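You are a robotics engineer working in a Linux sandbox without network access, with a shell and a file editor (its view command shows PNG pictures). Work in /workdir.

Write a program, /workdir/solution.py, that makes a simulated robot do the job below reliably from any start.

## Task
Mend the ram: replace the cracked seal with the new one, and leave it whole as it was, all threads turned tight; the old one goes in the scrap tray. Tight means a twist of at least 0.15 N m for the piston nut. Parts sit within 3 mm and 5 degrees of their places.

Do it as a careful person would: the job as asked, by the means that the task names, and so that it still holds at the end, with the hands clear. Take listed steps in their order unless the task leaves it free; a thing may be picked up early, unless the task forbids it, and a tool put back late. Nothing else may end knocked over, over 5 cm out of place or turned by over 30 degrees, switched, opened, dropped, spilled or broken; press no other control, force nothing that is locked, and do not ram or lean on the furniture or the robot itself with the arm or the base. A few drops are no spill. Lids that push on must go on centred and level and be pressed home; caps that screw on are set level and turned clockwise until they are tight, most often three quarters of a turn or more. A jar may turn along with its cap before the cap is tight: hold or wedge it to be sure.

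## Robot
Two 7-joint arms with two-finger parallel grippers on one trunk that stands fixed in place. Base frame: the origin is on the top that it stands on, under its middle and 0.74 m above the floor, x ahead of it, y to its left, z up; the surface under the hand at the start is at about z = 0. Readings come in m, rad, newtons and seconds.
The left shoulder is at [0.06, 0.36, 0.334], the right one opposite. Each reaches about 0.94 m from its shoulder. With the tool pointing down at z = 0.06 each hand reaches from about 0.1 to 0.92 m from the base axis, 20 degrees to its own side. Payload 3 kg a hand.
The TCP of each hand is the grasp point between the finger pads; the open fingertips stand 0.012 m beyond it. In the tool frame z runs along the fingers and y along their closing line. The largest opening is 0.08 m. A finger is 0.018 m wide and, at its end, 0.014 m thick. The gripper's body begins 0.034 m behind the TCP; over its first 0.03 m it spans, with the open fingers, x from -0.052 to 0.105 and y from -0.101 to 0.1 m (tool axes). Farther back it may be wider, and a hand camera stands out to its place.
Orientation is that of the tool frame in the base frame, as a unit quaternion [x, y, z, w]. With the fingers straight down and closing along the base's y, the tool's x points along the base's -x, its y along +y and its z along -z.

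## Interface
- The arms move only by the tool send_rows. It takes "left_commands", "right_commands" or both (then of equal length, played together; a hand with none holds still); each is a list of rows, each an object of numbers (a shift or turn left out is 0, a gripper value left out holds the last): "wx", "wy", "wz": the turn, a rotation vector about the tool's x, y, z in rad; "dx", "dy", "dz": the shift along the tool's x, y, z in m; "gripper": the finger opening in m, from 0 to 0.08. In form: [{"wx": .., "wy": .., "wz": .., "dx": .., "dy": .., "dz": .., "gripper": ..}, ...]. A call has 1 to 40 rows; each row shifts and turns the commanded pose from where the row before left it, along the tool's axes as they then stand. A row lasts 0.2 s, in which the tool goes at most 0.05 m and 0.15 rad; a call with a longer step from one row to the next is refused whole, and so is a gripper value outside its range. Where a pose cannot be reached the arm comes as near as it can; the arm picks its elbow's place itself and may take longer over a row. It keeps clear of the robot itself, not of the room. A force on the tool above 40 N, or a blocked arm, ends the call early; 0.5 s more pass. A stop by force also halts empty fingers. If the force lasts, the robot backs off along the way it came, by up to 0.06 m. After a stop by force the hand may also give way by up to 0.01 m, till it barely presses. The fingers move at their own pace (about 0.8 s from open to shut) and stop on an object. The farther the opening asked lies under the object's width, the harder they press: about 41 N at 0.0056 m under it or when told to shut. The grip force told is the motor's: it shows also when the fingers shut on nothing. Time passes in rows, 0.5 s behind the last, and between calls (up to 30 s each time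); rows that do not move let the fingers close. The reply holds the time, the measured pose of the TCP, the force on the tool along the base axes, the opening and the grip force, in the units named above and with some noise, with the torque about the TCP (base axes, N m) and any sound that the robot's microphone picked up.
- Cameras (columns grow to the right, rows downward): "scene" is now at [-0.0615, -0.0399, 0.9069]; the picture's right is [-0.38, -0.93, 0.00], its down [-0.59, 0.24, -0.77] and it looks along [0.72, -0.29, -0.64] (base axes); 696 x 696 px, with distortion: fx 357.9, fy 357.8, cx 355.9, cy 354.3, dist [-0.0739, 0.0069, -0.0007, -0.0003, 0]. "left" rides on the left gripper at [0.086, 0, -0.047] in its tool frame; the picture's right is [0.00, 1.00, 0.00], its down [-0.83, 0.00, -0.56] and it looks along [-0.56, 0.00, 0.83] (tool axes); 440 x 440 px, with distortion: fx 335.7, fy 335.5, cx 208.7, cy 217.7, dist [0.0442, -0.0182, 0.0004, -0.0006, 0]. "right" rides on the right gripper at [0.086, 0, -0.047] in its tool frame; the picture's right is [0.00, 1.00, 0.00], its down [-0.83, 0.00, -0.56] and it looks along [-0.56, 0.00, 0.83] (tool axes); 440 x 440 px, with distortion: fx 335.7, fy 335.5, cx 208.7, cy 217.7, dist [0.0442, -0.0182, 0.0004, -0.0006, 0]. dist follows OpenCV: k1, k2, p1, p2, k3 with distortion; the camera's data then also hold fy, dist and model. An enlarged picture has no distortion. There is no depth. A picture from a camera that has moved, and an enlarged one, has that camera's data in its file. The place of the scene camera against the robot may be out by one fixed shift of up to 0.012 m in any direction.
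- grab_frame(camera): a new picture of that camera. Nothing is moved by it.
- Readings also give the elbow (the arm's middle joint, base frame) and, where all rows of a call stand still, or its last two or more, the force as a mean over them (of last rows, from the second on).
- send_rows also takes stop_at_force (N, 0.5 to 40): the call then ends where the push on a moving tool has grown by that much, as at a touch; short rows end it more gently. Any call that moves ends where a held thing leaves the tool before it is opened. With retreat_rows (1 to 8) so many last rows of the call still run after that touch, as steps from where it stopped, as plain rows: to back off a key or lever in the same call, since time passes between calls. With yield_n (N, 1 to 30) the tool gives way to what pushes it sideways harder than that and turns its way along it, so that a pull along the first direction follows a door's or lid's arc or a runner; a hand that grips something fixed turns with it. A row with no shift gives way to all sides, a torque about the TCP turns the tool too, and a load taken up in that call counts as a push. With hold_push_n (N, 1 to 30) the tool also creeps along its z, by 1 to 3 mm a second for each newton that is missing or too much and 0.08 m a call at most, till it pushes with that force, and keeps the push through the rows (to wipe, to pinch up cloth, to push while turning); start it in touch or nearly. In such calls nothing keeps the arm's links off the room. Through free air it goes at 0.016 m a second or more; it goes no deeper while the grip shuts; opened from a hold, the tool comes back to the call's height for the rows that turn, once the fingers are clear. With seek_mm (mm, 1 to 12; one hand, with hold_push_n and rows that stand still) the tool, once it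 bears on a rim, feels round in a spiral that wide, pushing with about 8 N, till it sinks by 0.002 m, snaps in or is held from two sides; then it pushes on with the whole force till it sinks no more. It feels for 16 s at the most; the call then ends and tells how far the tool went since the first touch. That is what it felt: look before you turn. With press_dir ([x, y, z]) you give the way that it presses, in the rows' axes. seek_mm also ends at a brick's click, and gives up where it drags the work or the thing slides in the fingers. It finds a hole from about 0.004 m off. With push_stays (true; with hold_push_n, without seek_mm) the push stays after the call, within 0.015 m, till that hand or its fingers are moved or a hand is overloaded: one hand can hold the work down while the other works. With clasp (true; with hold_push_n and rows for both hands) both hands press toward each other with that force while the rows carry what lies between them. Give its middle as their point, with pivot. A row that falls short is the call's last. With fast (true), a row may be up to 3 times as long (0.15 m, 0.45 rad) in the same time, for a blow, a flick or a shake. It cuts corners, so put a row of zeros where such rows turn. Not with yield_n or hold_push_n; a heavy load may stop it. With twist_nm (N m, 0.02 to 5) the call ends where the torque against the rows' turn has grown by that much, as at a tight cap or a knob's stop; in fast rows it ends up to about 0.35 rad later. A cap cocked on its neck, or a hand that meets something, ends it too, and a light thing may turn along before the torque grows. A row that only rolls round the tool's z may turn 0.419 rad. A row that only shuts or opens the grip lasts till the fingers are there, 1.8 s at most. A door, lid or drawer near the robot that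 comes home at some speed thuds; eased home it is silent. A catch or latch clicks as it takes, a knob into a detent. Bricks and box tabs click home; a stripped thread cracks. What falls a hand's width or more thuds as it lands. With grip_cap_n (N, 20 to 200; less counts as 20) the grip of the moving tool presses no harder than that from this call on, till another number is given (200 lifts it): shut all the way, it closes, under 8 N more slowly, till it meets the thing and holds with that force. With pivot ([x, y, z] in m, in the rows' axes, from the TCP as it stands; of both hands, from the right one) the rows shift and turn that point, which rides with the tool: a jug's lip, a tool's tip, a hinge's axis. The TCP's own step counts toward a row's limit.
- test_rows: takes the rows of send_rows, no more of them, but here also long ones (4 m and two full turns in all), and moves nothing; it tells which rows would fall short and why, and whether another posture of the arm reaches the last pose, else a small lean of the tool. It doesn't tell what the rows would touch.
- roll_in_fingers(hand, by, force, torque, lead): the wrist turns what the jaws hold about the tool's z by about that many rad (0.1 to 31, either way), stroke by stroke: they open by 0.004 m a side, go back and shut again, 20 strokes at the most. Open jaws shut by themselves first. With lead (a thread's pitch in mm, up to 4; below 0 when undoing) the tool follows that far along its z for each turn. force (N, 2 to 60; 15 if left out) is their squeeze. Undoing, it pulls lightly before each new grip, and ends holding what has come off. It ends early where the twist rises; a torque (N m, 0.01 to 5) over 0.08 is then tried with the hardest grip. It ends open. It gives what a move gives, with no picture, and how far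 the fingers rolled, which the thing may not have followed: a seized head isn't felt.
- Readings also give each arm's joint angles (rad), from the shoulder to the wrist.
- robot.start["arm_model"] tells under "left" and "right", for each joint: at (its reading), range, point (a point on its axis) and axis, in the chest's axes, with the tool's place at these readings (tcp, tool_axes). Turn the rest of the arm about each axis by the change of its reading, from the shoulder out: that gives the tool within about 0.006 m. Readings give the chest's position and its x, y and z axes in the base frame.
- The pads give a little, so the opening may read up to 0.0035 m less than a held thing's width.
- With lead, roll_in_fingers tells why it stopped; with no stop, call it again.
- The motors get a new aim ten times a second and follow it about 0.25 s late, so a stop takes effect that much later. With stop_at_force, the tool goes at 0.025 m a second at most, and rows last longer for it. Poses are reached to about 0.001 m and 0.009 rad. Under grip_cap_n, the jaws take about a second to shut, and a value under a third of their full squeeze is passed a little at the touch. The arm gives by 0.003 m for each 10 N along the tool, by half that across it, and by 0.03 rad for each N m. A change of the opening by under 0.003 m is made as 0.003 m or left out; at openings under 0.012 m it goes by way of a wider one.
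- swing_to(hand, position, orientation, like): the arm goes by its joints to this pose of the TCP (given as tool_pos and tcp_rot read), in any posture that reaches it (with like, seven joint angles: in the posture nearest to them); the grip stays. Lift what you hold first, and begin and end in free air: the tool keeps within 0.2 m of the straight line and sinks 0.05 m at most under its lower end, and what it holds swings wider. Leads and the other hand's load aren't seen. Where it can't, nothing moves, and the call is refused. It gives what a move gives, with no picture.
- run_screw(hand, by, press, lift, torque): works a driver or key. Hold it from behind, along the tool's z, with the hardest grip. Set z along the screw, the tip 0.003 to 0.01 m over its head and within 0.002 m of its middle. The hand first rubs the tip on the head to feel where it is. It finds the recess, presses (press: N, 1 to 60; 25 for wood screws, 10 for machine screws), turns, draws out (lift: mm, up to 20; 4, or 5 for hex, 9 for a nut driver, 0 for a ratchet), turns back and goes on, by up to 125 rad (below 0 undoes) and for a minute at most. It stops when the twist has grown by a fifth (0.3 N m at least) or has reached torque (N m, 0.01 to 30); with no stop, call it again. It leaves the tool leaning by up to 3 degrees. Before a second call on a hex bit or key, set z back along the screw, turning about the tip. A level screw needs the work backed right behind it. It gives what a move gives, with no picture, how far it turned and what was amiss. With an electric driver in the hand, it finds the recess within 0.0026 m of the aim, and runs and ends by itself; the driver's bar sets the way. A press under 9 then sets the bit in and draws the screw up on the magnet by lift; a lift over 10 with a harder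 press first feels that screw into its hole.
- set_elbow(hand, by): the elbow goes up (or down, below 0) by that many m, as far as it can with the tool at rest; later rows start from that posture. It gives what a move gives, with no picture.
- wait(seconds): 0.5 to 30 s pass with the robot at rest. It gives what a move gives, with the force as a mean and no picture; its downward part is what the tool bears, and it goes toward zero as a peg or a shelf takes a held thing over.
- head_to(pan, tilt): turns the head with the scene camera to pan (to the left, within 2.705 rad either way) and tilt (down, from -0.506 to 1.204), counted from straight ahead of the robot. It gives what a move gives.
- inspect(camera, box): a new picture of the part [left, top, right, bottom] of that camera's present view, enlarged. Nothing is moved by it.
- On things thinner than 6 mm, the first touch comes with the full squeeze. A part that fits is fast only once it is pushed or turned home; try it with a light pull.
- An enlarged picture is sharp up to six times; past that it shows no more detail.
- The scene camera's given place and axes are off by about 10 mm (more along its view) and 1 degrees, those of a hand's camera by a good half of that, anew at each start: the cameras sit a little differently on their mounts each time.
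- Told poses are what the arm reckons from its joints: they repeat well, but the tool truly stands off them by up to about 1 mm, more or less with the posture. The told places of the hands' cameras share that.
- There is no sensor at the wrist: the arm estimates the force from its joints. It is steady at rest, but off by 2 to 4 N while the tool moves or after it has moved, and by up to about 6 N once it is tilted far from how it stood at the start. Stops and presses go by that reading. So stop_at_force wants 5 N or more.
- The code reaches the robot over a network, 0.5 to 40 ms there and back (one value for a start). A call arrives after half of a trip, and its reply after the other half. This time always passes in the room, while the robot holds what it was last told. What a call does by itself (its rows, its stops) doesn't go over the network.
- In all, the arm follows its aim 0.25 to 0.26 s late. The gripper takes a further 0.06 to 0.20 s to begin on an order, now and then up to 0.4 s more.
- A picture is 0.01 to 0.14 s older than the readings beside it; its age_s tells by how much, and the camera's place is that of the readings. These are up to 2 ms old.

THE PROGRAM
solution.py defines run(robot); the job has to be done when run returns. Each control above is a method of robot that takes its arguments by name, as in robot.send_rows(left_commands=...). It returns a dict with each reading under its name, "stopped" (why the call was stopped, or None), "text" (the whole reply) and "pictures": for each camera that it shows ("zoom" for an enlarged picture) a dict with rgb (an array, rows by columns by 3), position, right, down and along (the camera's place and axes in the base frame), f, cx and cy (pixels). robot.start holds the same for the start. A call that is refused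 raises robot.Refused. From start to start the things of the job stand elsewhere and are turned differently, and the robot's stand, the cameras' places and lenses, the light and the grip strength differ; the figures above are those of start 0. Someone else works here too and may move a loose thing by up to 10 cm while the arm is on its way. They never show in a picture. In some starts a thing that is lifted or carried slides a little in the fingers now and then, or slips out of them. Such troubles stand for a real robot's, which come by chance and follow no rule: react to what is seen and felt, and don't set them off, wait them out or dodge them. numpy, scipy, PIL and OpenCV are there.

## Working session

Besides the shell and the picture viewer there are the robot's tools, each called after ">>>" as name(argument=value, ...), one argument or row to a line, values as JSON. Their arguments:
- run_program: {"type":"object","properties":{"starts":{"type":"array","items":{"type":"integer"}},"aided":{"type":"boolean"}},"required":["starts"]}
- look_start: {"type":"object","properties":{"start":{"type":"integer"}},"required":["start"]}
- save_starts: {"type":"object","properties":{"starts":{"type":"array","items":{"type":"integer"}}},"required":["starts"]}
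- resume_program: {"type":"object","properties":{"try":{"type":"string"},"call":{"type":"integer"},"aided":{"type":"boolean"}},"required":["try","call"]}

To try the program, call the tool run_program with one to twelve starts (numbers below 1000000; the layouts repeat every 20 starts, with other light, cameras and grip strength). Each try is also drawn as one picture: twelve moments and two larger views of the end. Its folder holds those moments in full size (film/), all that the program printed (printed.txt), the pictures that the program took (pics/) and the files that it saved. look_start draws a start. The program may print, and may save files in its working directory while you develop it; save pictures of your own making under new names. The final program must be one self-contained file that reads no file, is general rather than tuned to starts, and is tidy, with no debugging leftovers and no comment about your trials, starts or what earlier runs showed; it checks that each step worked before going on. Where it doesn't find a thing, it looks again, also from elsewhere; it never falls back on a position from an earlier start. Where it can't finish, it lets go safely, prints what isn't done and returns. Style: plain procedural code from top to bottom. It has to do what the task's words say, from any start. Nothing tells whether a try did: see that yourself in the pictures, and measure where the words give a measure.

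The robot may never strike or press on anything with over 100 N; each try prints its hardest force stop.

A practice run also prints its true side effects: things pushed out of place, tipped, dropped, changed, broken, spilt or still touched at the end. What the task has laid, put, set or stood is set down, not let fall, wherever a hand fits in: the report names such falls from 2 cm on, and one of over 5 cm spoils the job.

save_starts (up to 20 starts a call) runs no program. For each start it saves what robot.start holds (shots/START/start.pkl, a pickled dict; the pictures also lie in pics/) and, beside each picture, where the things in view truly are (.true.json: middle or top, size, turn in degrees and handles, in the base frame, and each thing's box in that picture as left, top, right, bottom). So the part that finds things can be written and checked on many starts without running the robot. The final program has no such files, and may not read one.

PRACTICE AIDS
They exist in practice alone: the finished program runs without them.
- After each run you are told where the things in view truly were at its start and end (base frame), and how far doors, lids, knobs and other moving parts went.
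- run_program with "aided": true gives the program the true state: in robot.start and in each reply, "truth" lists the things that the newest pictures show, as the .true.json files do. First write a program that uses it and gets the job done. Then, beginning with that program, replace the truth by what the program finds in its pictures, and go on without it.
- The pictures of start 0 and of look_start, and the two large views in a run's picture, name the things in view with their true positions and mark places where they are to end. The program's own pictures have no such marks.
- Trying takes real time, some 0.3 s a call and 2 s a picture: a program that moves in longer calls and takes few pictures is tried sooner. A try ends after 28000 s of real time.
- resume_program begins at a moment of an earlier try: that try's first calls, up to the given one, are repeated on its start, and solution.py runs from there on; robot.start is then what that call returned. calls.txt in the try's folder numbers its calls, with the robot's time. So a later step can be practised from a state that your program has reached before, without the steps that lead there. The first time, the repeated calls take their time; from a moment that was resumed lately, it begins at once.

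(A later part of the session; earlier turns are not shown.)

```bash
cd /workdir; cat dev/kin.py dev/vis0.py dev/ba.py
```

```text
def arm(h):
    m=S['model'][h]
    return dict(at=np.array(m['at']),rng=np.array(m['range']),pt=np.array(m['point'])+S['chest'],ax=np.array(m['axis'])/np.linalg.norm(m['axis'],axis=1)[:,None],tcp=np.array(m['tcp'])+S['chest'],R=np.array(m['tool_axes']).T)
def rodr(a,t):
    K=np.array([[0,-a[2],a[1]],[a[2],0,-a[0]],[-a[1],a[0],0]])
    return np.eye(3)+np.sin(t)*K+(1-np.cos(t))*K@K
def fk(A,q):
    R=np.eye(3);t=np.zeros(3);P=[];X=[]
    for i in range(7):
        P.append(R@A['pt'][i]+t);X.append(R@A['ax'][i])
        Ri=rodr(A['ax'][i],q[i]-A['at'][i])
        t=t+R@(A['pt'][i]-Ri@A['pt'][i]);R=R@Ri
    return R@A['tcp']+t,R@A['R'],np.array(P),np.array(X)
def ik(A,p,R,q0,n=60):
    q=np.array(q0,float);lo,hi=A['rng'].T;mid=(lo+hi)/2;half=(hi-lo)/2
    for it in range(n):
        pp,RR,P,X=fk(A,q)
        e=np.r_[p-pp,Rot.from_matrix(R@RR.T).as_rotvec()*0.3]
        J=np.vstack([np.cross(X,pp-P).T,X.T*0.3])
        Jp=J.T@np.linalg.inv(J@J.T+1e-4*np.eye(6))
        u=(q-mid)/half
        g=-0.3*u**7-0.1*np.array([0,0,q[2],0,0,0,0])
        dq=Jp@e+(np.eye(7)-Jp@J)@g*(it<n-8)
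        dq*=min(1,0.4/np.abs(dq).max())
        q=np.clip(q+dq,lo,hi)
    return q,np.linalg.norm(e)
import numpy as np, cv2, pickle, glob
from scipy.spatial.transform import Rotation as Rot
np.set_printoptions(precision=4, suppress=True, linewidth=200)
def rot(v): return Rot.from_rotvec(v).as_matrix()
def load(f):
    d=pickle.load(open(f,'rb')); p=d['pic']; h=d['cam']
    v=dict(rgb=p['rgb'],img=cv2.GaussianBlur(p['rgb'].astype(np.float32),(0,0),0.7),f=np.array([p['f'],p.get('fy',p['f'])]),c=np.array([p['cx'],p['cy']]),dist=np.array(p.get('dist',[0]*5),float),
           p0=np.array(p['position']),R0=Rot.from_matrix(np.column_stack([p['right'],p['down'],p['along']])).as_matrix(),truth=d['truth'],name=f)
    if h!='scene':
        v['tp']=np.array(d['r'][h+'_tool_pos']); v['tR']=Rot.from_quat(d['r'][h+'_tcp_rot']).as_matrix(); v['open']=d['r'][h+'_opening']
    return v
def campose(v,m): return v['p0']+v['R0']@m[:3], v['R0']@rot(m[3:6])
def project(v,X,m):
    p,R=campose(v,m); Y=(X-p)@R; x,y=Y[...,0]/Y[...,2],Y[...,1]/Y[...,2]; k1,k2,p1,p2,_=v['dist']; r=x*x+y*y; s=1+k1*r+k2*r*r
    return np.stack([x*s+2*p1*x*y+p2*(r+2*x*x),y*s+p1*(r+2*y*y)+2*p2*x*y],-1)*v['f']+v['c']
def sample(img,uv):
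    return cv2.remap(img,uv[...,0].astype(np.float32),uv[...,1].astype(np.float32),cv2.INTER_LINEAR,borderMode=cv2.BORDER_REPLICATE)
def circle(c,r,z,n=48):
    a=np.arange(n)*2*np.pi/n; u=np.column_stack([np.cos(a),np.sin(a),0*a])
    return np.array([c[0],c[1],z])+r*u, np.column_stack([-u[:,1],u[:,0],0*a])
def poly(pts,z,n):
    P=[];T=[];pts=np.column_stack([pts,np.full(len(pts),z)])
    for a,b in zip(pts,np.roll(pts,-1,0)):
        s=np.linspace(0.12,0.88,n)[:,None];P.append(a+s*(b-a));T.append(np.tile((b-a)/np.linalg.norm(b-a),(n,1)))
    return np.vstack(P),np.vstack(T)
def find_edges(v,uv,nrm,k):
    s=np.arange(-k-1,k+1.01,0.5); prof=sample(v['img'],uv[:,None]+s[None,:,None]*nrm[:,None])
    g=np.linalg.norm(prof[:,2:]-prof[:,:-2],axis=2); s=s[1:-1]
    pk=(g[:,1:-1]>=g[:,:-2])&(g[:,1:-1]>=g[:,2:])
    i=np.argmax(pk*np.sqrt(g[:,1:-1])*np.exp(-0.5*(s[1:-1]/k)**2*2),axis=1)+1; j=np.arange(len(i))
    a,b,c=g[j,i-1],g[j,i],g[j,i+1]
    return s[i]+0.25*(a-c)/np.minimum(a-2*b+c,-1e-6), b*pk[j,i-1]
def hidden_by_fingers(v,X,cp):
    s=np.linspace(0.0,1,60)[:,None,None]; d=X-cp; L=np.linalg.norm(d,axis=1,keepdims=True)
    Q=(cp+d/L*np.minimum(L,0.07+s*0.06)-v['tp'])@v['tR']; y=np.abs(Q[...,1])-v['open']/2
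    return ((np.abs(Q[...,0])<0.013)&(y>-0.003)&(y<0.032)&(Q[...,2]<0.015)&(Q[...,2]>-0.06)).any(0)
def inside_rev(Q,prof):
    r=np.hypot(Q[...,0],Q[...,1]); z=Q[...,2]; out=np.zeros(r.shape,bool)
    for z0,z1,ri,ro in prof: out|=(z>z0+3e-4)&(z<z1-3e-4)&(r<ro-3e-4)&(r>ri+3e-4*(ri>0)-1e-9)
    return out
def gn(fun,x,free,prior=None,it=4,sc=0.7):
    for _ in range(it):
        r,w=fun(x); J=np.column_stack([(fun(x+1e-5*np.eye(len(x))[i])[0]-r)/1e-5 for i in free])
        W=w/(1+(r/sc)**2); H=J.T@(J*W[:,None]); x=x.copy(); x[free]-=np.linalg.solve(H+1e-3*np.eye(len(free)),J.T@(W*r))
    return x,H
def draw(v,uv,out=None,s=2,col=(0,255,0)):
    im=cv2.resize(v['rgb'],None,fx=s,fy=s,interpolation=cv2.INTER_CUBIC) if out is None else out
    for u in uv: cv2.circle(im,(int(round(((u[0]+.5)*s-.5)*8)),int(round(((u[1]+.5)*s-.5)*8))),8,col,-1,cv2.LINE_AA,3)
    return im
from vis0 import *
import sys
names='tx ty tz rx ry rz x y yaw z px py ph bx by br bh cx c0 c1 ch rp rb rw rr zr rn zn'.split()
x=np.array([0,0,0,0,0,0,0.55,-0.06,0,0, 0.075,0.055,0.01,0.064,0.044,0.008,0.0115,0.04,0.0035,0.025,0.036,0.0245,0.019,0.016,0.005,0.1675,0.011,0.1645])
def model(x):
    g=dict(zip(names,x)); sq=np.array([[1,1],[-1,1],[-1,-1],[1,-1]])
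    E=[poly(sq*[g['px'],g['py']],g['ph'],20)]+[circle(s*[g['bx'],g['by']],g['br'],g['bh'],16) for s in sq]
    for s in (1,-1): E.append(poly(sq*[g['cx'],(g['c1']-g['c0'])/2]+[0,s*(g['c1']+g['c0'])/2],g['ch'],8))
    for r,z in ((g['rp'],0.1165),(g['rb'],0.1255),(g['rw'],0.1505),(g['rr'],g['zr'])): E.append(circle((0,0),r,z,36))
    a=np.radians(30+60*np.arange(6)); E.append(poly(g['rn']*np.column_stack([np.cos(a),np.sin(a)]),g['zn'],5))
    P=np.vstack([e[0] for e in E]);T=np.vstack([e[1] for e in E]); R=rot([0,0,g['yaw']])
    return P@R.T+[g['x'],g['y'],g['z']],T@R.T
prof=[(0.06,0.1165,0,0.0255),(0.1165,0.1255,0,0.019),(0.1255,0.1455,0,0.013),(0.1455,0.1505,0,0.016),(0.1505,0.1645,0,0.0095),(0.16,0.1675,0,0.005)]
V=[load(f) for f in sorted(glob.glob('../runs/010_start0/s*_'+sys.argv[1]+'.pkl'))]
for k,free in [(12,range(9)),(8,range(9)),(5,range(9)),(4,[i for i in range(len(x)) if names[i]!='z']),(3,[i for i in range(len(x)) if names[i]!='z']),(2,[i for i in range(len(x)) if names[i]!='z']),(2,range(len(x)))]:
    P,T=model(x); obs=[]
    for v in V:
        cp,_=campose(v,x); d=cp-P; d/=np.linalg.norm(d,axis=1,keepdims=True)
        Q=P-[x[6],x[7],0]+np.arange(0.001,0.2,0.001)[:,None,None]*d
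        uv=project(v,P,x); ok=~inside_rev(Q,prof).any(0)&~hidden_by_fingers(v,P,cp)&(uv>3).all(1)&(uv<436).all(1)
        t=project(v,P+1e-4*T,x)-uv; n=np.column_stack([t[:,1],-t[:,0]]); n/=np.linalg.norm(n,axis=1,keepdims=True)
        o,gm=find_edges(v,uv[ok],n[ok],k); obs.append((ok,uv[ok]+o[:,None]*n[ok],n[ok],np.minimum(gm/20,1)**2))
    def fun(x):
        P,_=model(x); return np.concatenate([((project(v,P[o[0]],x)-o[1])*o[2]).sum(1) for v,o in zip(V,obs)]),np.concatenate([o[3] for o in obs])
    x,H=gn(fun,x,list(free),sc=k/4)
    print(k,np.median(np.abs(fun(x)[0])).round(2),' '.join(f'{n}={a*1000:.2f}' for n,a in zip(names,x)))
ims=[draw(v,project(v,model(x)[0][o[0]],x)) for v,o in zip(V,obs)]
cv2.imwrite('../v/a.png',np.hstack([ims[1],ims[5]])[:,:,::-1])
```

```bash
cd /workdir; cat dev/e4.py; cat shots/0/pics/000_scene.true.json | head -150
```

```text
def run(robot):
    init(robot); h='right'; g='left'
    c=np.array([0.55,-0.06,0]); U=np.array([0,0,1.]); TH=np.radians(48); az=np.radians(100); R=ori(az,TH)
    T=lambda xy,z: tcp_for([xy[0],xy[1],z],az,TH)
    ZB=[100,230,320,440]
    swing(g,[0.3,0.45,0.42],ori(np.pi,0))
    # calibration views
    for a,t,z,back in ((180,0,0.27,0.0),(270,0,0.22,0.0),(360,0,0.27,0.0),(90,0,0.22,0.0),(100,48,0.30,0.05),(100,48,0.2,0.05),(170,48,0.22,0.06),(100,48,0.2,0.0)):
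        a=np.radians(a); t=np.radians(t); d=np.array([np.cos(a),np.sin(a),0])
        if t==0 and a>np.pi: 
            move(h,c+U*z); p0,R0=CMD[h]; send(h,[{'wz':-np.pi/8}]*4+[{}]); CMD[h]=(p0,R0@Rz(-np.pi/2))
        else: swing(h,c+U*z-back*d,ori(a,t)) 
        call('wait',seconds=0.5); shot(h,'cal'); shot(h,'calz',box=[60,0,380,320]); print(S['r']['right_joint angles'])
    swing(h,c+U*0.22,ori(np.pi/2),like=[0.4,0.1,0,2.2,0,0.8,1.7])
    z=0.1655; pitch=0.00175; a=4*np.pi/3
    for k in range(10):
        move(h,c+U*z,ori(np.pi/2),grip=0.032); grip(h,0.0)
        p0,R0=CMD[h]
        send(h,[{'wz':-a/11,'dz':-pitch*a/11/2/np.pi}]*11+[{}]); z+=pitch*2/3
        if k<9: send(h,[{'gripper':0.032}]+[{'wz':a/11}]*11+[{}]); CMD[h]=(c+U*z,R0)
        else: CMD[h]=(c+U*z,R0@Rz(-a))
    log('undone',h,['piston nut'])
    move(h,c+U*0.21,step=0.01); shot(h,'nutheld'); log('up',h,['piston nut'])
    p0,R0=CMD[h]; send(h,[{'wz':a/11}]*11+[{}]); CMD[h]=(p0,R0@Rz(a))
    nsp=np.array([0.68,-0.2,0])
    move(h,nsp+U*0.21); move(h,nsp+U*0.025); move(h,nsp+U*0.005,step=0.002,stop_at_force=6); log('touch',h,['piston nut']); grip(h,0.04)
    move(h,nsp+U*0.05); shot(h,'nutlaid'); shot(h,'nutlaidz',box=[140,170,280,310]); move(h,nsp+U*0.22)
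    parts=[('thick washer',0.1455,0.005,0.032),('cushion sleeve',0.1255,0.02,0.026),('buffer ring',0.1165,0.009,0.038),('piston plate',0.1065,0.01,0.049),('guide ring',0.098,0.008,0.05),('backing ring',0.092,0.006,0.051)]
    spots=[(0.70,-0.29),(0.63,-0.29),(0.56,-0.30),(0.48,-0.31),(0.40,-0.31),(0.40,-0.2)]; spots=spots[::-1]
    spots=[(0.41,-0.17),(0.70,-0.30),(0.63,-0.30),(0.55,-0.30),(0.47,-0.30),(0.39,-0.30)]
    for (n,z0,t,w),sp in zip(parts,spots):
        N=[n]; up=0.004 if t>0.015 else 0.0012
        move(h,T(c,0.19),R,grip=w+0.014); shot(h,'above')
        move(h,T(c,z0+up),R,step=0.02); log('at '+n,h)
        grip(h,0.0); log('grip',h,N)
        move(h,T(c,0.18),R,step=0.01); log('off',h,N); shot(h,'off')
        move(h,T(sp,0.18),R); move(h,T(sp,0.012),R)
        move(h,T(sp,-0.005),R,step=0.002,stop_at_force=6); log('touch',h,N)
        grip(h,w+0.012)
        move(h,T(sp,0.03),R); shot(h,'laid'); shot(h,'laidz',box=ZB); log('laid',h,N)
        move(h,T(sp,0.19),R)
    move(h,T(c,0.19),R,grip=0.065); shot(h,'above')
    a2=np.radians(170); T2=np.radians(60); R2=ori(a2,T2)
    move(h,tcp_for(c+U*0.19,a2,T2),R2)
    ag=np.radians(-10); G=ori(ag,np.radians(80)); d=np.array([np.cos(ag),np.sin(ag),0])
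    swing(g,c-0.08*d+U*0.38,G,like=[0.8,0.58,0,2.0,-2.15,0.54,-0.55])
    move(g,c-0.08*d+U*0.10,G); move(g,c-0.06*d+U*0.066,G); shot(g,'pre')
    move(g,c-0.005*d+U*0.066,G,step=0.01); grip(g,0.0); log('hold',g)
    N=['cracked seal','piston body']
    print(call('test_rows',right_commands=rows_to(*CMD[h],tcp_for(c+U*0.084,a2,T2),R2,0.01))['text'])
    move(h,tcp_for(c+U*0.084,a2,T2),R2,step=0.01); log('at',h,N); grip(h,0.0)
    move(h,tcp_for(c+U*0.12,a2,T2),R2,step=0.003); log('pulled',h,N)
    move(h,tcp_for(c+U*0.19,a2,T2),R2,step=0.01); log('off',h,N); shot(h,'off')
    grip(g,0.08); move(g,c-0.08*d+U*0.07,G); move(g,c-0.12*d+U*0.2,G); shot(g,'bare'); move(g,c-0.12*d+U*0.4,G); swing(g,[0.3,0.45,0.42],ori(np.pi,0))
    sp=(0.68,0.0)
    move(h,tcp_for([*sp,0.19],a2,T2),R2); move(h,tcp_for([*sp,0.19],az,TH),R); move(h,T(sp,0.03),R); move(h,T(sp,-0.005),R,step=0.002,stop_at_force=6); log('touch',h,N); grip(h,0.065)
    move(h,T(sp,0.03),R); shot(h,'laid'); shot(h,'laidz',box=ZB); move(h,T(sp,0.19),R)
    for back,z in ((0.07,0.16),(0.1,0.12)):
        move(h,T(c-back*np.array([np.cos(az),np.sin(az),0]),z),R); shot(h,'bare'); shot(h,'barez',box=[90,30,330,270])
    move(h,T(c,0.19),R); shot(h,'above'); shot(h,'abovez',box=ZB)
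    ns=np.array([0.52,-0.183,0]); move(h,T(ns,0.19),R); move(h,T(ns,0.03),R); shot(h,'laid'); shot(h,'laidz',box=ZB)
    parts=[('new seal',0.082,0.01,0.051)]+parts[::-1]; spots=[ns]+spots[::-1]
    for (n,z0,t,w),sp in zip(parts,spots):
        N=[n]; up=0.004 if t>0.015 else 0.001
        move(h,T(sp,0.19),R,grip=w+0.014); move(h,T(sp,0.03),R); shot(h,'find'); sp=tr(n,np.array(sp))['centre']
        move(h,T(sp,up),R,step=0.01); grip(h,0.0); log('grip '+n,h,N)
        move(h,T(sp,0.18),R); move(h,T(c,0.18),R); shot(h,'held'); log('held',h,N)
        move(h,T(c,z0-0.004),R,step=0.003,stop_at_force=25 if n=='new seal' else 8); log('in',h,N)
        grip(h,w+0.014); move(h,T(c,0.19),R); shot(h,'above'); log('done',h,N)
{"time_s": 0.0, "things": [{"name": "piston body", "centre": [0.55, -0.06, 0.083], "size": [0.049, 0.049, 0.046], "yaw": 0.0, "tilt": 0, "foot_top_z": [0.06, 0.107]}, {"name": "guide ring", "centre": [0.55, -0.06, 0.072], "size": [0.05, 0.05, 0.008], "yaw": 0.0, "tilt": 0, "foot_top_z": [0.068, 0.076], "box": [277, 454, 295, 463]}, {"name": "backing ring", "centre": [0.55, -0.06, 0.079], "size": [0.051, 0.051, 0.006], "yaw": 0.0, "tilt": 0, "foot_top_z": [0.076, 0.082]}, {"name": "new seal", "centre": [0.52, -0.183, 0.005], "size": [0.051, 0.051, 0.01], "yaw": -76.0, "tilt": 0, "foot_top_z": [0.0, 0.01], "box": [324, 454, 341, 471]}, {"name": "backing ring", "centre": [0.55, -0.06, 0.095], "size": [0.051, 0.051, 0.006], "yaw": 0.0, "tilt": 0, "foot_top_z": [0.092, 0.098], "box": [275, 448, 294, 458]}, {"name": "guide ring", "centre": [0.55, -0.06, 0.102], "size": [0.05, 0.05, 0.008], "yaw": 0.0, "tilt": 0, "foot_top_z": [0.098, 0.106], "box": [275, 448, 293, 457]}, {"name": "piston plate", "centre": [0.55, -0.06, 0.112], "size": [0.049, 0.049, 0.01], "yaw":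 0.0, "tilt": 0, "foot_top_z": [0.107, 0.117], "box": [274, 439, 293, 455]}, {"name": "buffer ring", "centre": [0.55, -0.06, 0.121], "size": [0.038, 0.038, 0.009], "yaw": 0.0, "tilt": 0, "foot_top_z": [0.116, 0.125], "box": [276, 439, 290, 451]}, {"name": "cushion sleeve", "centre": [0.55, -0.06, 0.135], "size": [0.026, 0.026, 0.02], "yaw": 0.0, "tilt": 0, "foot_top_z": [0.125, 0.145], "box": [278, 441, 288, 447]}, {"name": "thick washer", "centre": [0.55, -0.06, 0.148], "size": [0.032, 0.032, 0.005], "yaw": 0.0, "tilt": 0, "foot_top_z": [0.145, 0.15], "box": [275, 433, 288, 443]}, {"name": "piston nut", "centre": [0.55, -0.06, 0.157], "size": [0.025, 0.025, 0.014], "yaw": 0.0, "tilt": 0, "foot_top_z": [0.15, 0.164], "box": [277, 431, 287, 442]}, {"name": "cracked seal", "centre": [0.55, -0.06, 0.087], "size": [0.051, 0.051, 0.01], "yaw": 0.0, "tilt": 0, "foot_top_z": [0.082, 0.092], "box": [275, 447, 294, 460]}, {"name": "ram scrap", "top": [0.828, -0.108, 0.004], "size": [0.134, 0.104], "yaw": 26.0}, {"name": "leaflet", "centre": [0.569, 0.271, 0.133], "size": [0.42, 0.193, 0.265], "yaw": 18.0, "tilt": 0, "foot_top_z": [0.0, 0.265], "box": [89, 404, 241, 594]}]}
```

View /workdir/start0/pics/000_scene.png

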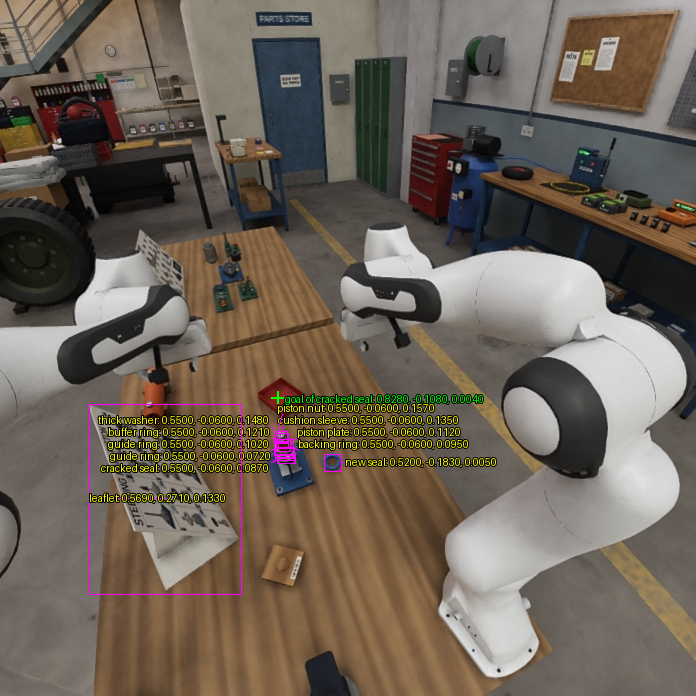

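```bash
cd /workdir; cat mont.py pk.py; ls v runs/002_start1 runs/003_start18 runs/010_start0 | head -200; python mont.py v/all0.png 3 640 $(for i in 1 2 3 4 7 11 14 18 13; do echo shots/$i/pics/000_scene.png; done)
```

```text
#!/usr/bin/env python3
"""mont.py out cols size files... : labelled montage"""
import sys,os
from PIL import Image,ImageDraw
out,cols,size=sys.argv[1],int(sys.argv[2]),int(sys.argv[3]); fs=sys.argv[4:]
rows=(len(fs)+cols-1)//cols
im=Image.new('RGB',(cols*size,rows*size))
for i,f in enumerate(fs):
    a=Image.open(f).convert('RGB'); s=size/max(a.size); a=a.resize((int(a.size[0]*s),int(a.size[1]*s)),Image.LANCZOS)
    ImageDraw.Draw(a).text((3,3),'/'.join(f.split('/')[-3:]).replace('/pics','').replace('.png',''),fill=(255,255,0))
    im.paste(a,((i%cols)*size,(i//cols)*size))
im.save(out)
#!/usr/bin/env python3
"""pk.py out cols size pkl... : montage of saved shots"""
import sys,pickle
from PIL import Image,ImageDraw
out,cols,size=sys.argv[1],int(sys.argv[2]),int(sys.argv[3]); fs=sys.argv[4:]
rows=(len(fs)+cols-1)//cols
im=Image.new('RGB',(cols*size,rows*size))
for i,f in enumerate(fs):
    a=Image.fromarray(pickle.load(open(f,'rb'))['pic']['rgb']).resize((size,size),Image.LANCZOS)
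    ImageDraw.Draw(a).text((3,3),f.split('/')[-1][:-4],fill=(255,255,0))
    im.paste(a,((i%cols)*size,(i//cols)*size))
im.save(out)
runs/002_start1:
pics

runs/003_start18:
calls.txt
film
film.png
pics
printed.txt
solution.py

runs/010_start0:
calls.txt
film
film.png
log.txt
pics
printed.txt
s001_cal.pkl
s002_calz.pkl
s003_cal.pkl
s004_calz.pkl
s005_cal.pkl
s006_calz.pkl
s007_cal.pkl
s008_calz.pkl
s009_cal.pkl
s010_calz.pkl
s011_cal.pkl
s012_calz.pkl
s013_cal.pkl
s014_calz.pkl
s015_cal.pkl
s016_calz.pkl
s017_nutheld.pkl
s018_nutlaid.pkl
s019_nutlaidz.pkl
s020_above.pkl
s021_off.pkl
s022_laid.pkl
s023_laidz.pkl
s024_above.pkl
s025_off.pkl
s026_laid.pkl
s027_laidz.pkl
s028_above.pkl
s029_off.pkl
s030_laid.pkl
s031_laidz.pkl
s032_above.pkl
s033_off.pkl
s034_laid.pkl
s035_laidz.pkl
s036_above.pkl
s037_off.pkl
s038_laid.pkl
s039_laidz.pkl
s040_above.pkl
s041_off.pkl
s042_laid.pkl
s043_laidz.pkl
s044_above.pkl
s045_pre.pkl
s046_off.pkl
s047_bare.pkl
s048_laid.pkl
s049_laidz.pkl
s050_bare.pkl
s051_barez.pkl
s052_bare.pkl
s053_barez.pkl
s054_above.pkl
s055_abovez.pkl
s056_laid.pkl
s057_laidz.pkl
s058_find.pkl
s059_held.pkl
s060_above.pkl
s061_find.pkl
s062_held.pkl
s063_above.pkl
s064_find.pkl
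s065_held.pkl
s066_above.pkl
s067_find.pkl
s068_held.pkl
s069_above.pkl
s070_find.pkl
s071_held.pkl
s072_above.pkl
s073_find.pkl
s074_held.pkl
s075_above.pkl
s076_find.pkl
s077_held.pkl
s078_above.pkl
solution.py

v:
a.png
b.png
scenes0.png
scenes1.png
scenes2.png
scenes3.png
scenes4.png
```

View /workdir/v/all0.png

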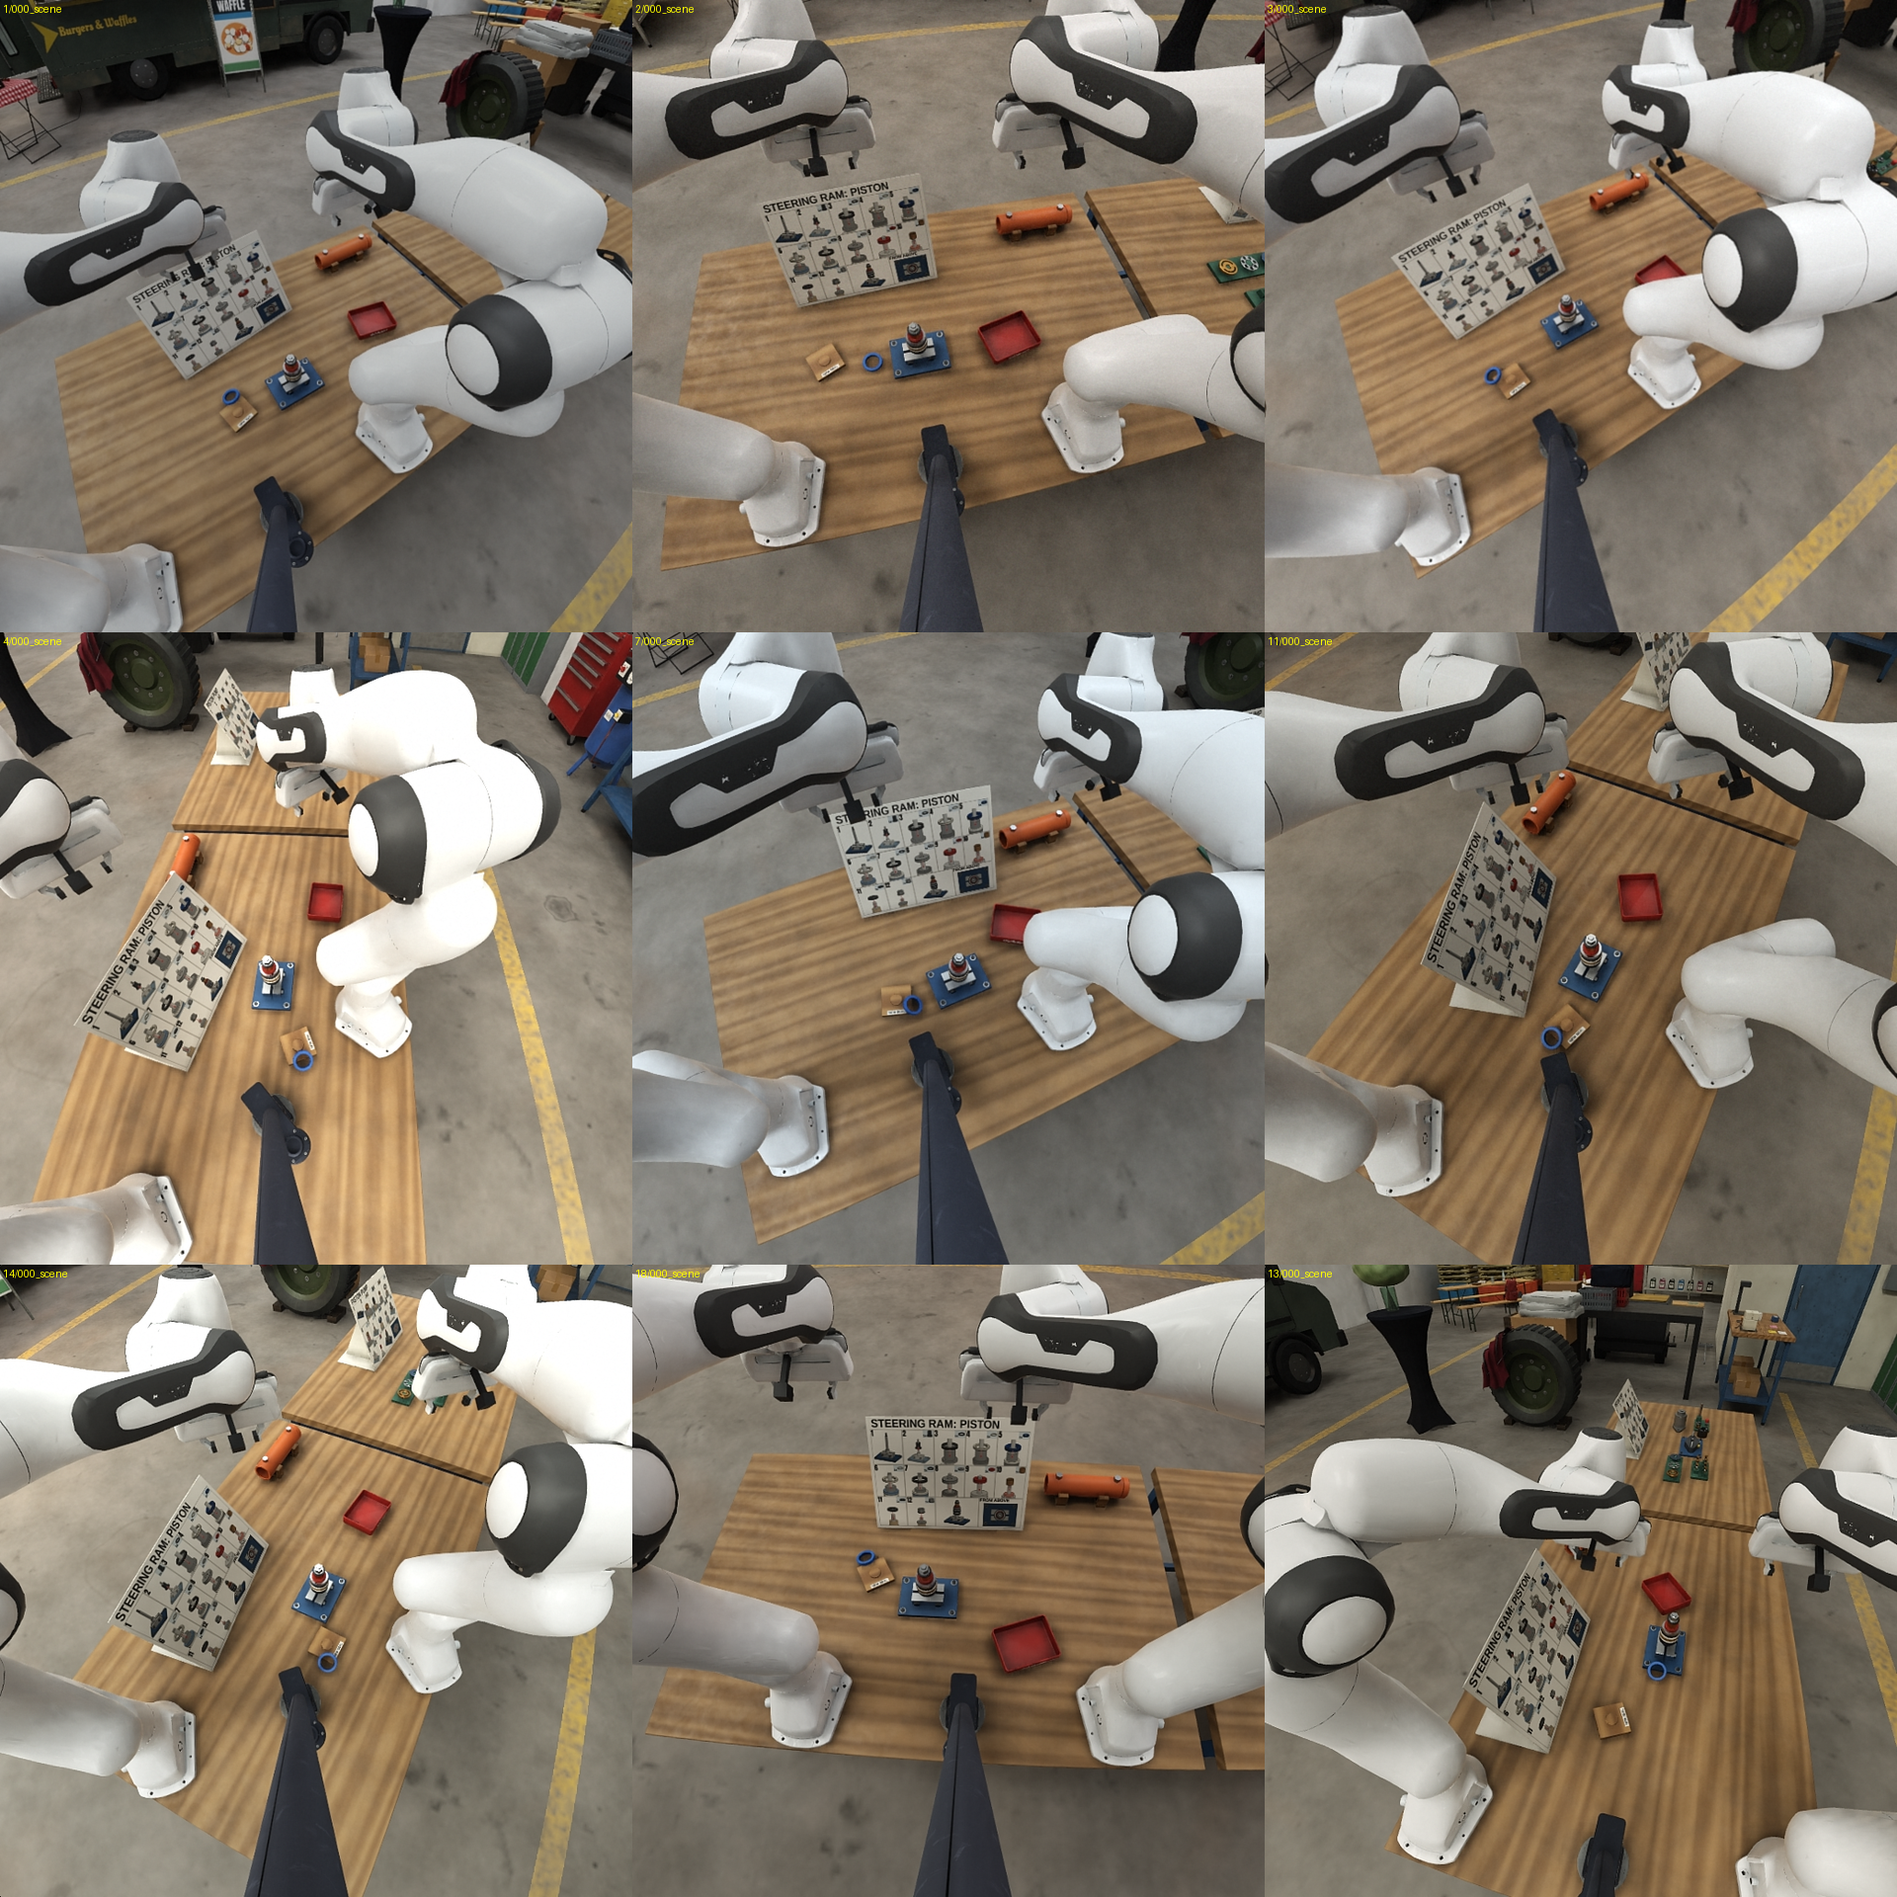

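```bash
cd /workdir; R=runs/010_start0; python pk.py v/a.png 4 440 $R/s017* $R/s018* $R/s020* $R/s021* $R/s022* $R/s026* $R/s038* $R/s044* $R/s045* $R/s046* $R/s050* $R/s054* $R/s059* $R/s062* $R/s065* $R/s074*; python pk.py v/b.png 4 440 $R/s019* $R/s023* $R/s027* $R/s031* $R/s035* $R/s039* $R/s043* $R/s049* $R/s057* $R/s051* $R/s053* $R/s055*; cat runs/010_start0/log.txt | cut -c1-200 | tail -70
```

```text
off: t=268.7 p=[ 0.5547 -0.0598  0.2037] F=[1.1, -3.0, -0.7] op=0.0499 gf=41.2 stops so far: 1, the hardest at 48 N
      piston body [0.55, -0.06, 0.083] 10.0 0
      cracked seal [0.55, -0.059, 0.194] 11.0 1
touch: t=285.0 p=[ 0.6093 -0.0401  0.1038] F=[-1.9, -5.8, 2.0] op=0.0499 gf=41.0 stops so far: 2, the hardest at 57 N | stopped in row 5 (right hand): the force on the tool changed by as much
      piston body [0.55, -0.06, 0.083] 8.0 0
      cracked seal [0.609, -0.037, 0.093] -58.0 12
grip new seal: t=304.9 p=[ 0.52   -0.1851  0.0155] F=[-1.2, -6.0, 2.5] op=0.0499 gf=41.5 stops so far: 3, the hardest at 57 N
      new seal [0.52, -0.183, 0.005] -76.0 0
held: t=307.9 p=[ 0.5375 -0.1144  0.1949] F=[-1.7, -6.8, 1.5] op=0.0259 gf=0.0 heard: thud | stops so far: 3, the hardest at 57 N | stopped in row 3 (right hand): the held thing left the to
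      new seal [0.486, -0.175, 0.008] -82.0 175
in: t=314.5 p=[ 0.5501 -0.0822  0.1257] F=[-1.1, -6.4, 2.1] op=0.0 gf=32.1 stops so far: 3, the hardest at 57 N | stopped in row 30 (right hand): the force on the tool changed by as muc
      new seal [0.488, -0.176, 0.005] -81.0 180
done: t=317.2 p=[ 0.5493 -0.0622  0.2044] F=[-0.5, -5.2, 1.7] op=0.065 gf=0.0 stops so far: 3, the hardest at 57 N
      new seal [0.488, -0.176, 0.005] -81.0 180
grip backing ring: t=325.0 p=[ 0.3905 -0.3028  0.0159] F=[-1.2, -6.3, 2.1] op=0.0486 gf=41.1 stops so far: 3, the hardest at 57 N
      backing ring [0.549, -0.06, 0.079] 4.0 0
      backing ring [0.39, -0.299, 0.003] -3.0 0
held: t=329.7 p=[ 0.5505 -0.0636  0.1943] F=[-2.6, -6.9, 1.4] op=0.0486 gf=41.0 stops so far: 3, the hardest at 57 N
      backing ring [0.549, -0.06, 0.079] 4.0 0
      backing ring [0.55, -0.06, 0.182] -3.0 0
in: t=336.5 p=[ 0.5506 -0.0634  0.1023] F=[-1.0, -6.0, 2.0] op=0.0486 gf=40.2 stops so far: 3, the hardest at 57 N
      backing ring [0.549, -0.06, 0.079] 4.0 0
      backing ring [0.55, -0.059, 0.089] -3.0 1
done: t=339.0 p=[ 0.5503 -0.0632  0.2049] F=[-1.3, -4.8, 0.9] op=0.0646 gf=0.1 stops so far: 3, the hardest at 57 N
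      backing ring [0.549, -0.06, 0.079] 4.0 0
      backing ring [0.55, -0.06, 0.085] -3.0 0
grip guide ring: t=346.4 p=[ 0.4699 -0.3046  0.0174] F=[-1.3, -5.4, 2.5] op=0.0482 gf=40.8 stops so far: 3, the hardest at 57 N
      guide ring [0.549, -0.06, 0.072] 4.0 0
      guide ring [0.469, -0.301, 0.004] 0.0 0
held: t=350.9 p=[ 0.5508 -0.0633  0.1955] F=[-2.6, -5.2, 1.1] op=0.048 gf=40.6 stops so far: 3, the hardest at 57 N
      guide ring [0.549, -0.06, 0.072] 4.0 0
      guide ring [0.55, -0.059, 0.182] 0.0 0
in: t=356.9 p=[ 0.5503 -0.0633  0.1224] F=[-0.8, -6.9, 1.4] op=0.0482 gf=40.8 stops so far: 3, the hardest at 57 N | stopped in row 27 (right hand): the force on the tool changed by as muc
      guide ring [0.549, -0.06, 0.072] 4.0 0
      guide ring [0.549, -0.06, 0.109] 0.0 0
done: t=359.2 p=[ 0.5503 -0.0632  0.2047] F=[-1.0, -6.6, 1.3] op=0.0642 gf=0.0 stops so far: 3, the hardest at 57 N
      guide ring [0.549, -0.06, 0.072] 4.0 0
      guide ring [0.55, -0.06, 0.092] 2.0 0
grip piston plate: t=366.6 p=[ 0.5509 -0.3034  0.0164] F=[-0.8, -5.3, 2.6] op=0.0474 gf=41.0 stops so far: 3, the hardest at 57 N
      piston plate [0.55, -0.3, 0.005] -1.0 0
held: t=370.9 p=[ 0.5503 -0.0627  0.1954] F=[-1.1, -7.4, 0.7] op=0.0474 gf=41.0 stops so far: 3, the hardest at 57 N
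      piston plate [0.55, -0.06, 0.184] -1.0 0
in: t=376.9 p=[ 0.5507 -0.063   0.123 ] F=[-1.3, -6.8, 1.7] op=0.0474 gf=40.0 stops so far: 3, the hardest at 57 N | stopped in row 26 (right hand): the force on the tool changed by as muc
      piston plate [0.55, -0.06, 0.112] -1.0 0
done: t=379.6 p=[ 0.5501 -0.0628  0.2048] F=[-2.7, -4.9, 1.2] op=0.0634 gf=0.1 stops so far: 3, the hardest at 57 N
      piston plate [0.55, -0.06, 0.112] -1.0 0
grip buffer ring: t=387.1 p=[ 0.6301 -0.3041  0.0163] F=[-2.0, -5.6, 2.2] op=0.0362 gf=40.4 stops so far: 3, the hardest at 57 N
      buffer ring [0.629, -0.301, 0.005] -1.0 0
held: t=391.6 p=[ 0.5498 -0.063   0.1958] F=[-0.7, -6.2, 1.1] op=0.0362 gf=40.8 stops so far: 3, the hardest at 57 N
      buffer ring [0.549, -0.06, 0.184] -1.0 0
in: t=397.0 p=[ 0.5502 -0.0626  0.1329] F=[-1.3, -6.3, 2.2] op=0.0362 gf=40.0 stops so far: 3, the hardest at 57 N | stopped in row 23 (right hand): the force on the tool changed by as muc
      buffer ring [0.55, -0.06, 0.121] -1.0 0
done: t=399.3 p=[ 0.55   -0.0637  0.2045] F=[-1.5, -7.2, 2.0] op=0.0522 gf=0.0 stops so far: 3, the hardest at 57 N
      buffer ring [0.55, -0.06, 0.121] -1.0 0
grip cushion sleeve: t=406.8 p=[ 0.6994 -0.303   0.0183] F=[-1.3, -6.1, 2.2] op=0.0248 gf=41.4 stops so far: 3, the hardest at 57 N
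      cushion sleeve [0.699, -0.3, 0.01] -2.0 0
held: t=411.5 p=[ 0.5501 -0.0638  0.1936] F=[-1.0, -5.9, 0.7] op=0.0248 gf=41.1 stops so far: 3, the hardest at 57 N
      cushion sleeve [0.55, -0.061, 0.185] -2.0 0
in: t=415.9 p=[ 0.5509 -0.0633  0.1437] F=[-3.2, -6.1, 2.9] op=0.0248 gf=41.2 stops so far: 3, the hardest at 57 N | stopped in row 19 (right hand): the force on the tool changed by as muc
      cushion sleeve [0.55, -0.06, 0.136] -2.0 0
done: t=418.2 p=[ 0.5502 -0.0633  0.2047] F=[-1.4, -6.1, -0.4] op=0.0398 gf=0.2 stops so far: 3, the hardest at 57 N
      cushion sleeve [0.55, -0.06, 0.136] -2.0 0
grip thick washer: t=424.7 p=[ 0.4103 -0.1734  0.0149] F=[-1.9, -6.0, 3.3] op=0.0298 gf=40.9 stops so far: 3, the hardest at 57 N
      thick washer [0.41, -0.17, 0.003] -4.0 0
held: t=428.6 p=[ 0.5493 -0.0631  0.1947] F=[-2.1, -6.0, 1.2] op=0.0298 gf=41.4 stops so far: 3, the hardest at 57 N
      thick washer [0.549, -0.06, 0.182] -4.0 0
in: t=432.1 p=[ 0.5504 -0.0632  0.1605] F=[-2.0, -6.2, 2.7] op=0.0298 gf=41.6 stops so far: 3, the hardest at 57 N | stopped in row 13 (right hand): the force on the tool changed by as muc
      thick washer [0.55, -0.06, 0.148] -4.0 0
done: t=434.2 p=[ 0.5498 -0.0629  0.2049] F=[-0.7, -5.9, 1.5] op=0.0458 gf=0.1 stops so far: 3, the hardest at 57 N
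      thick washer [0.55, -0.06, 0.148] -4.0 0
```

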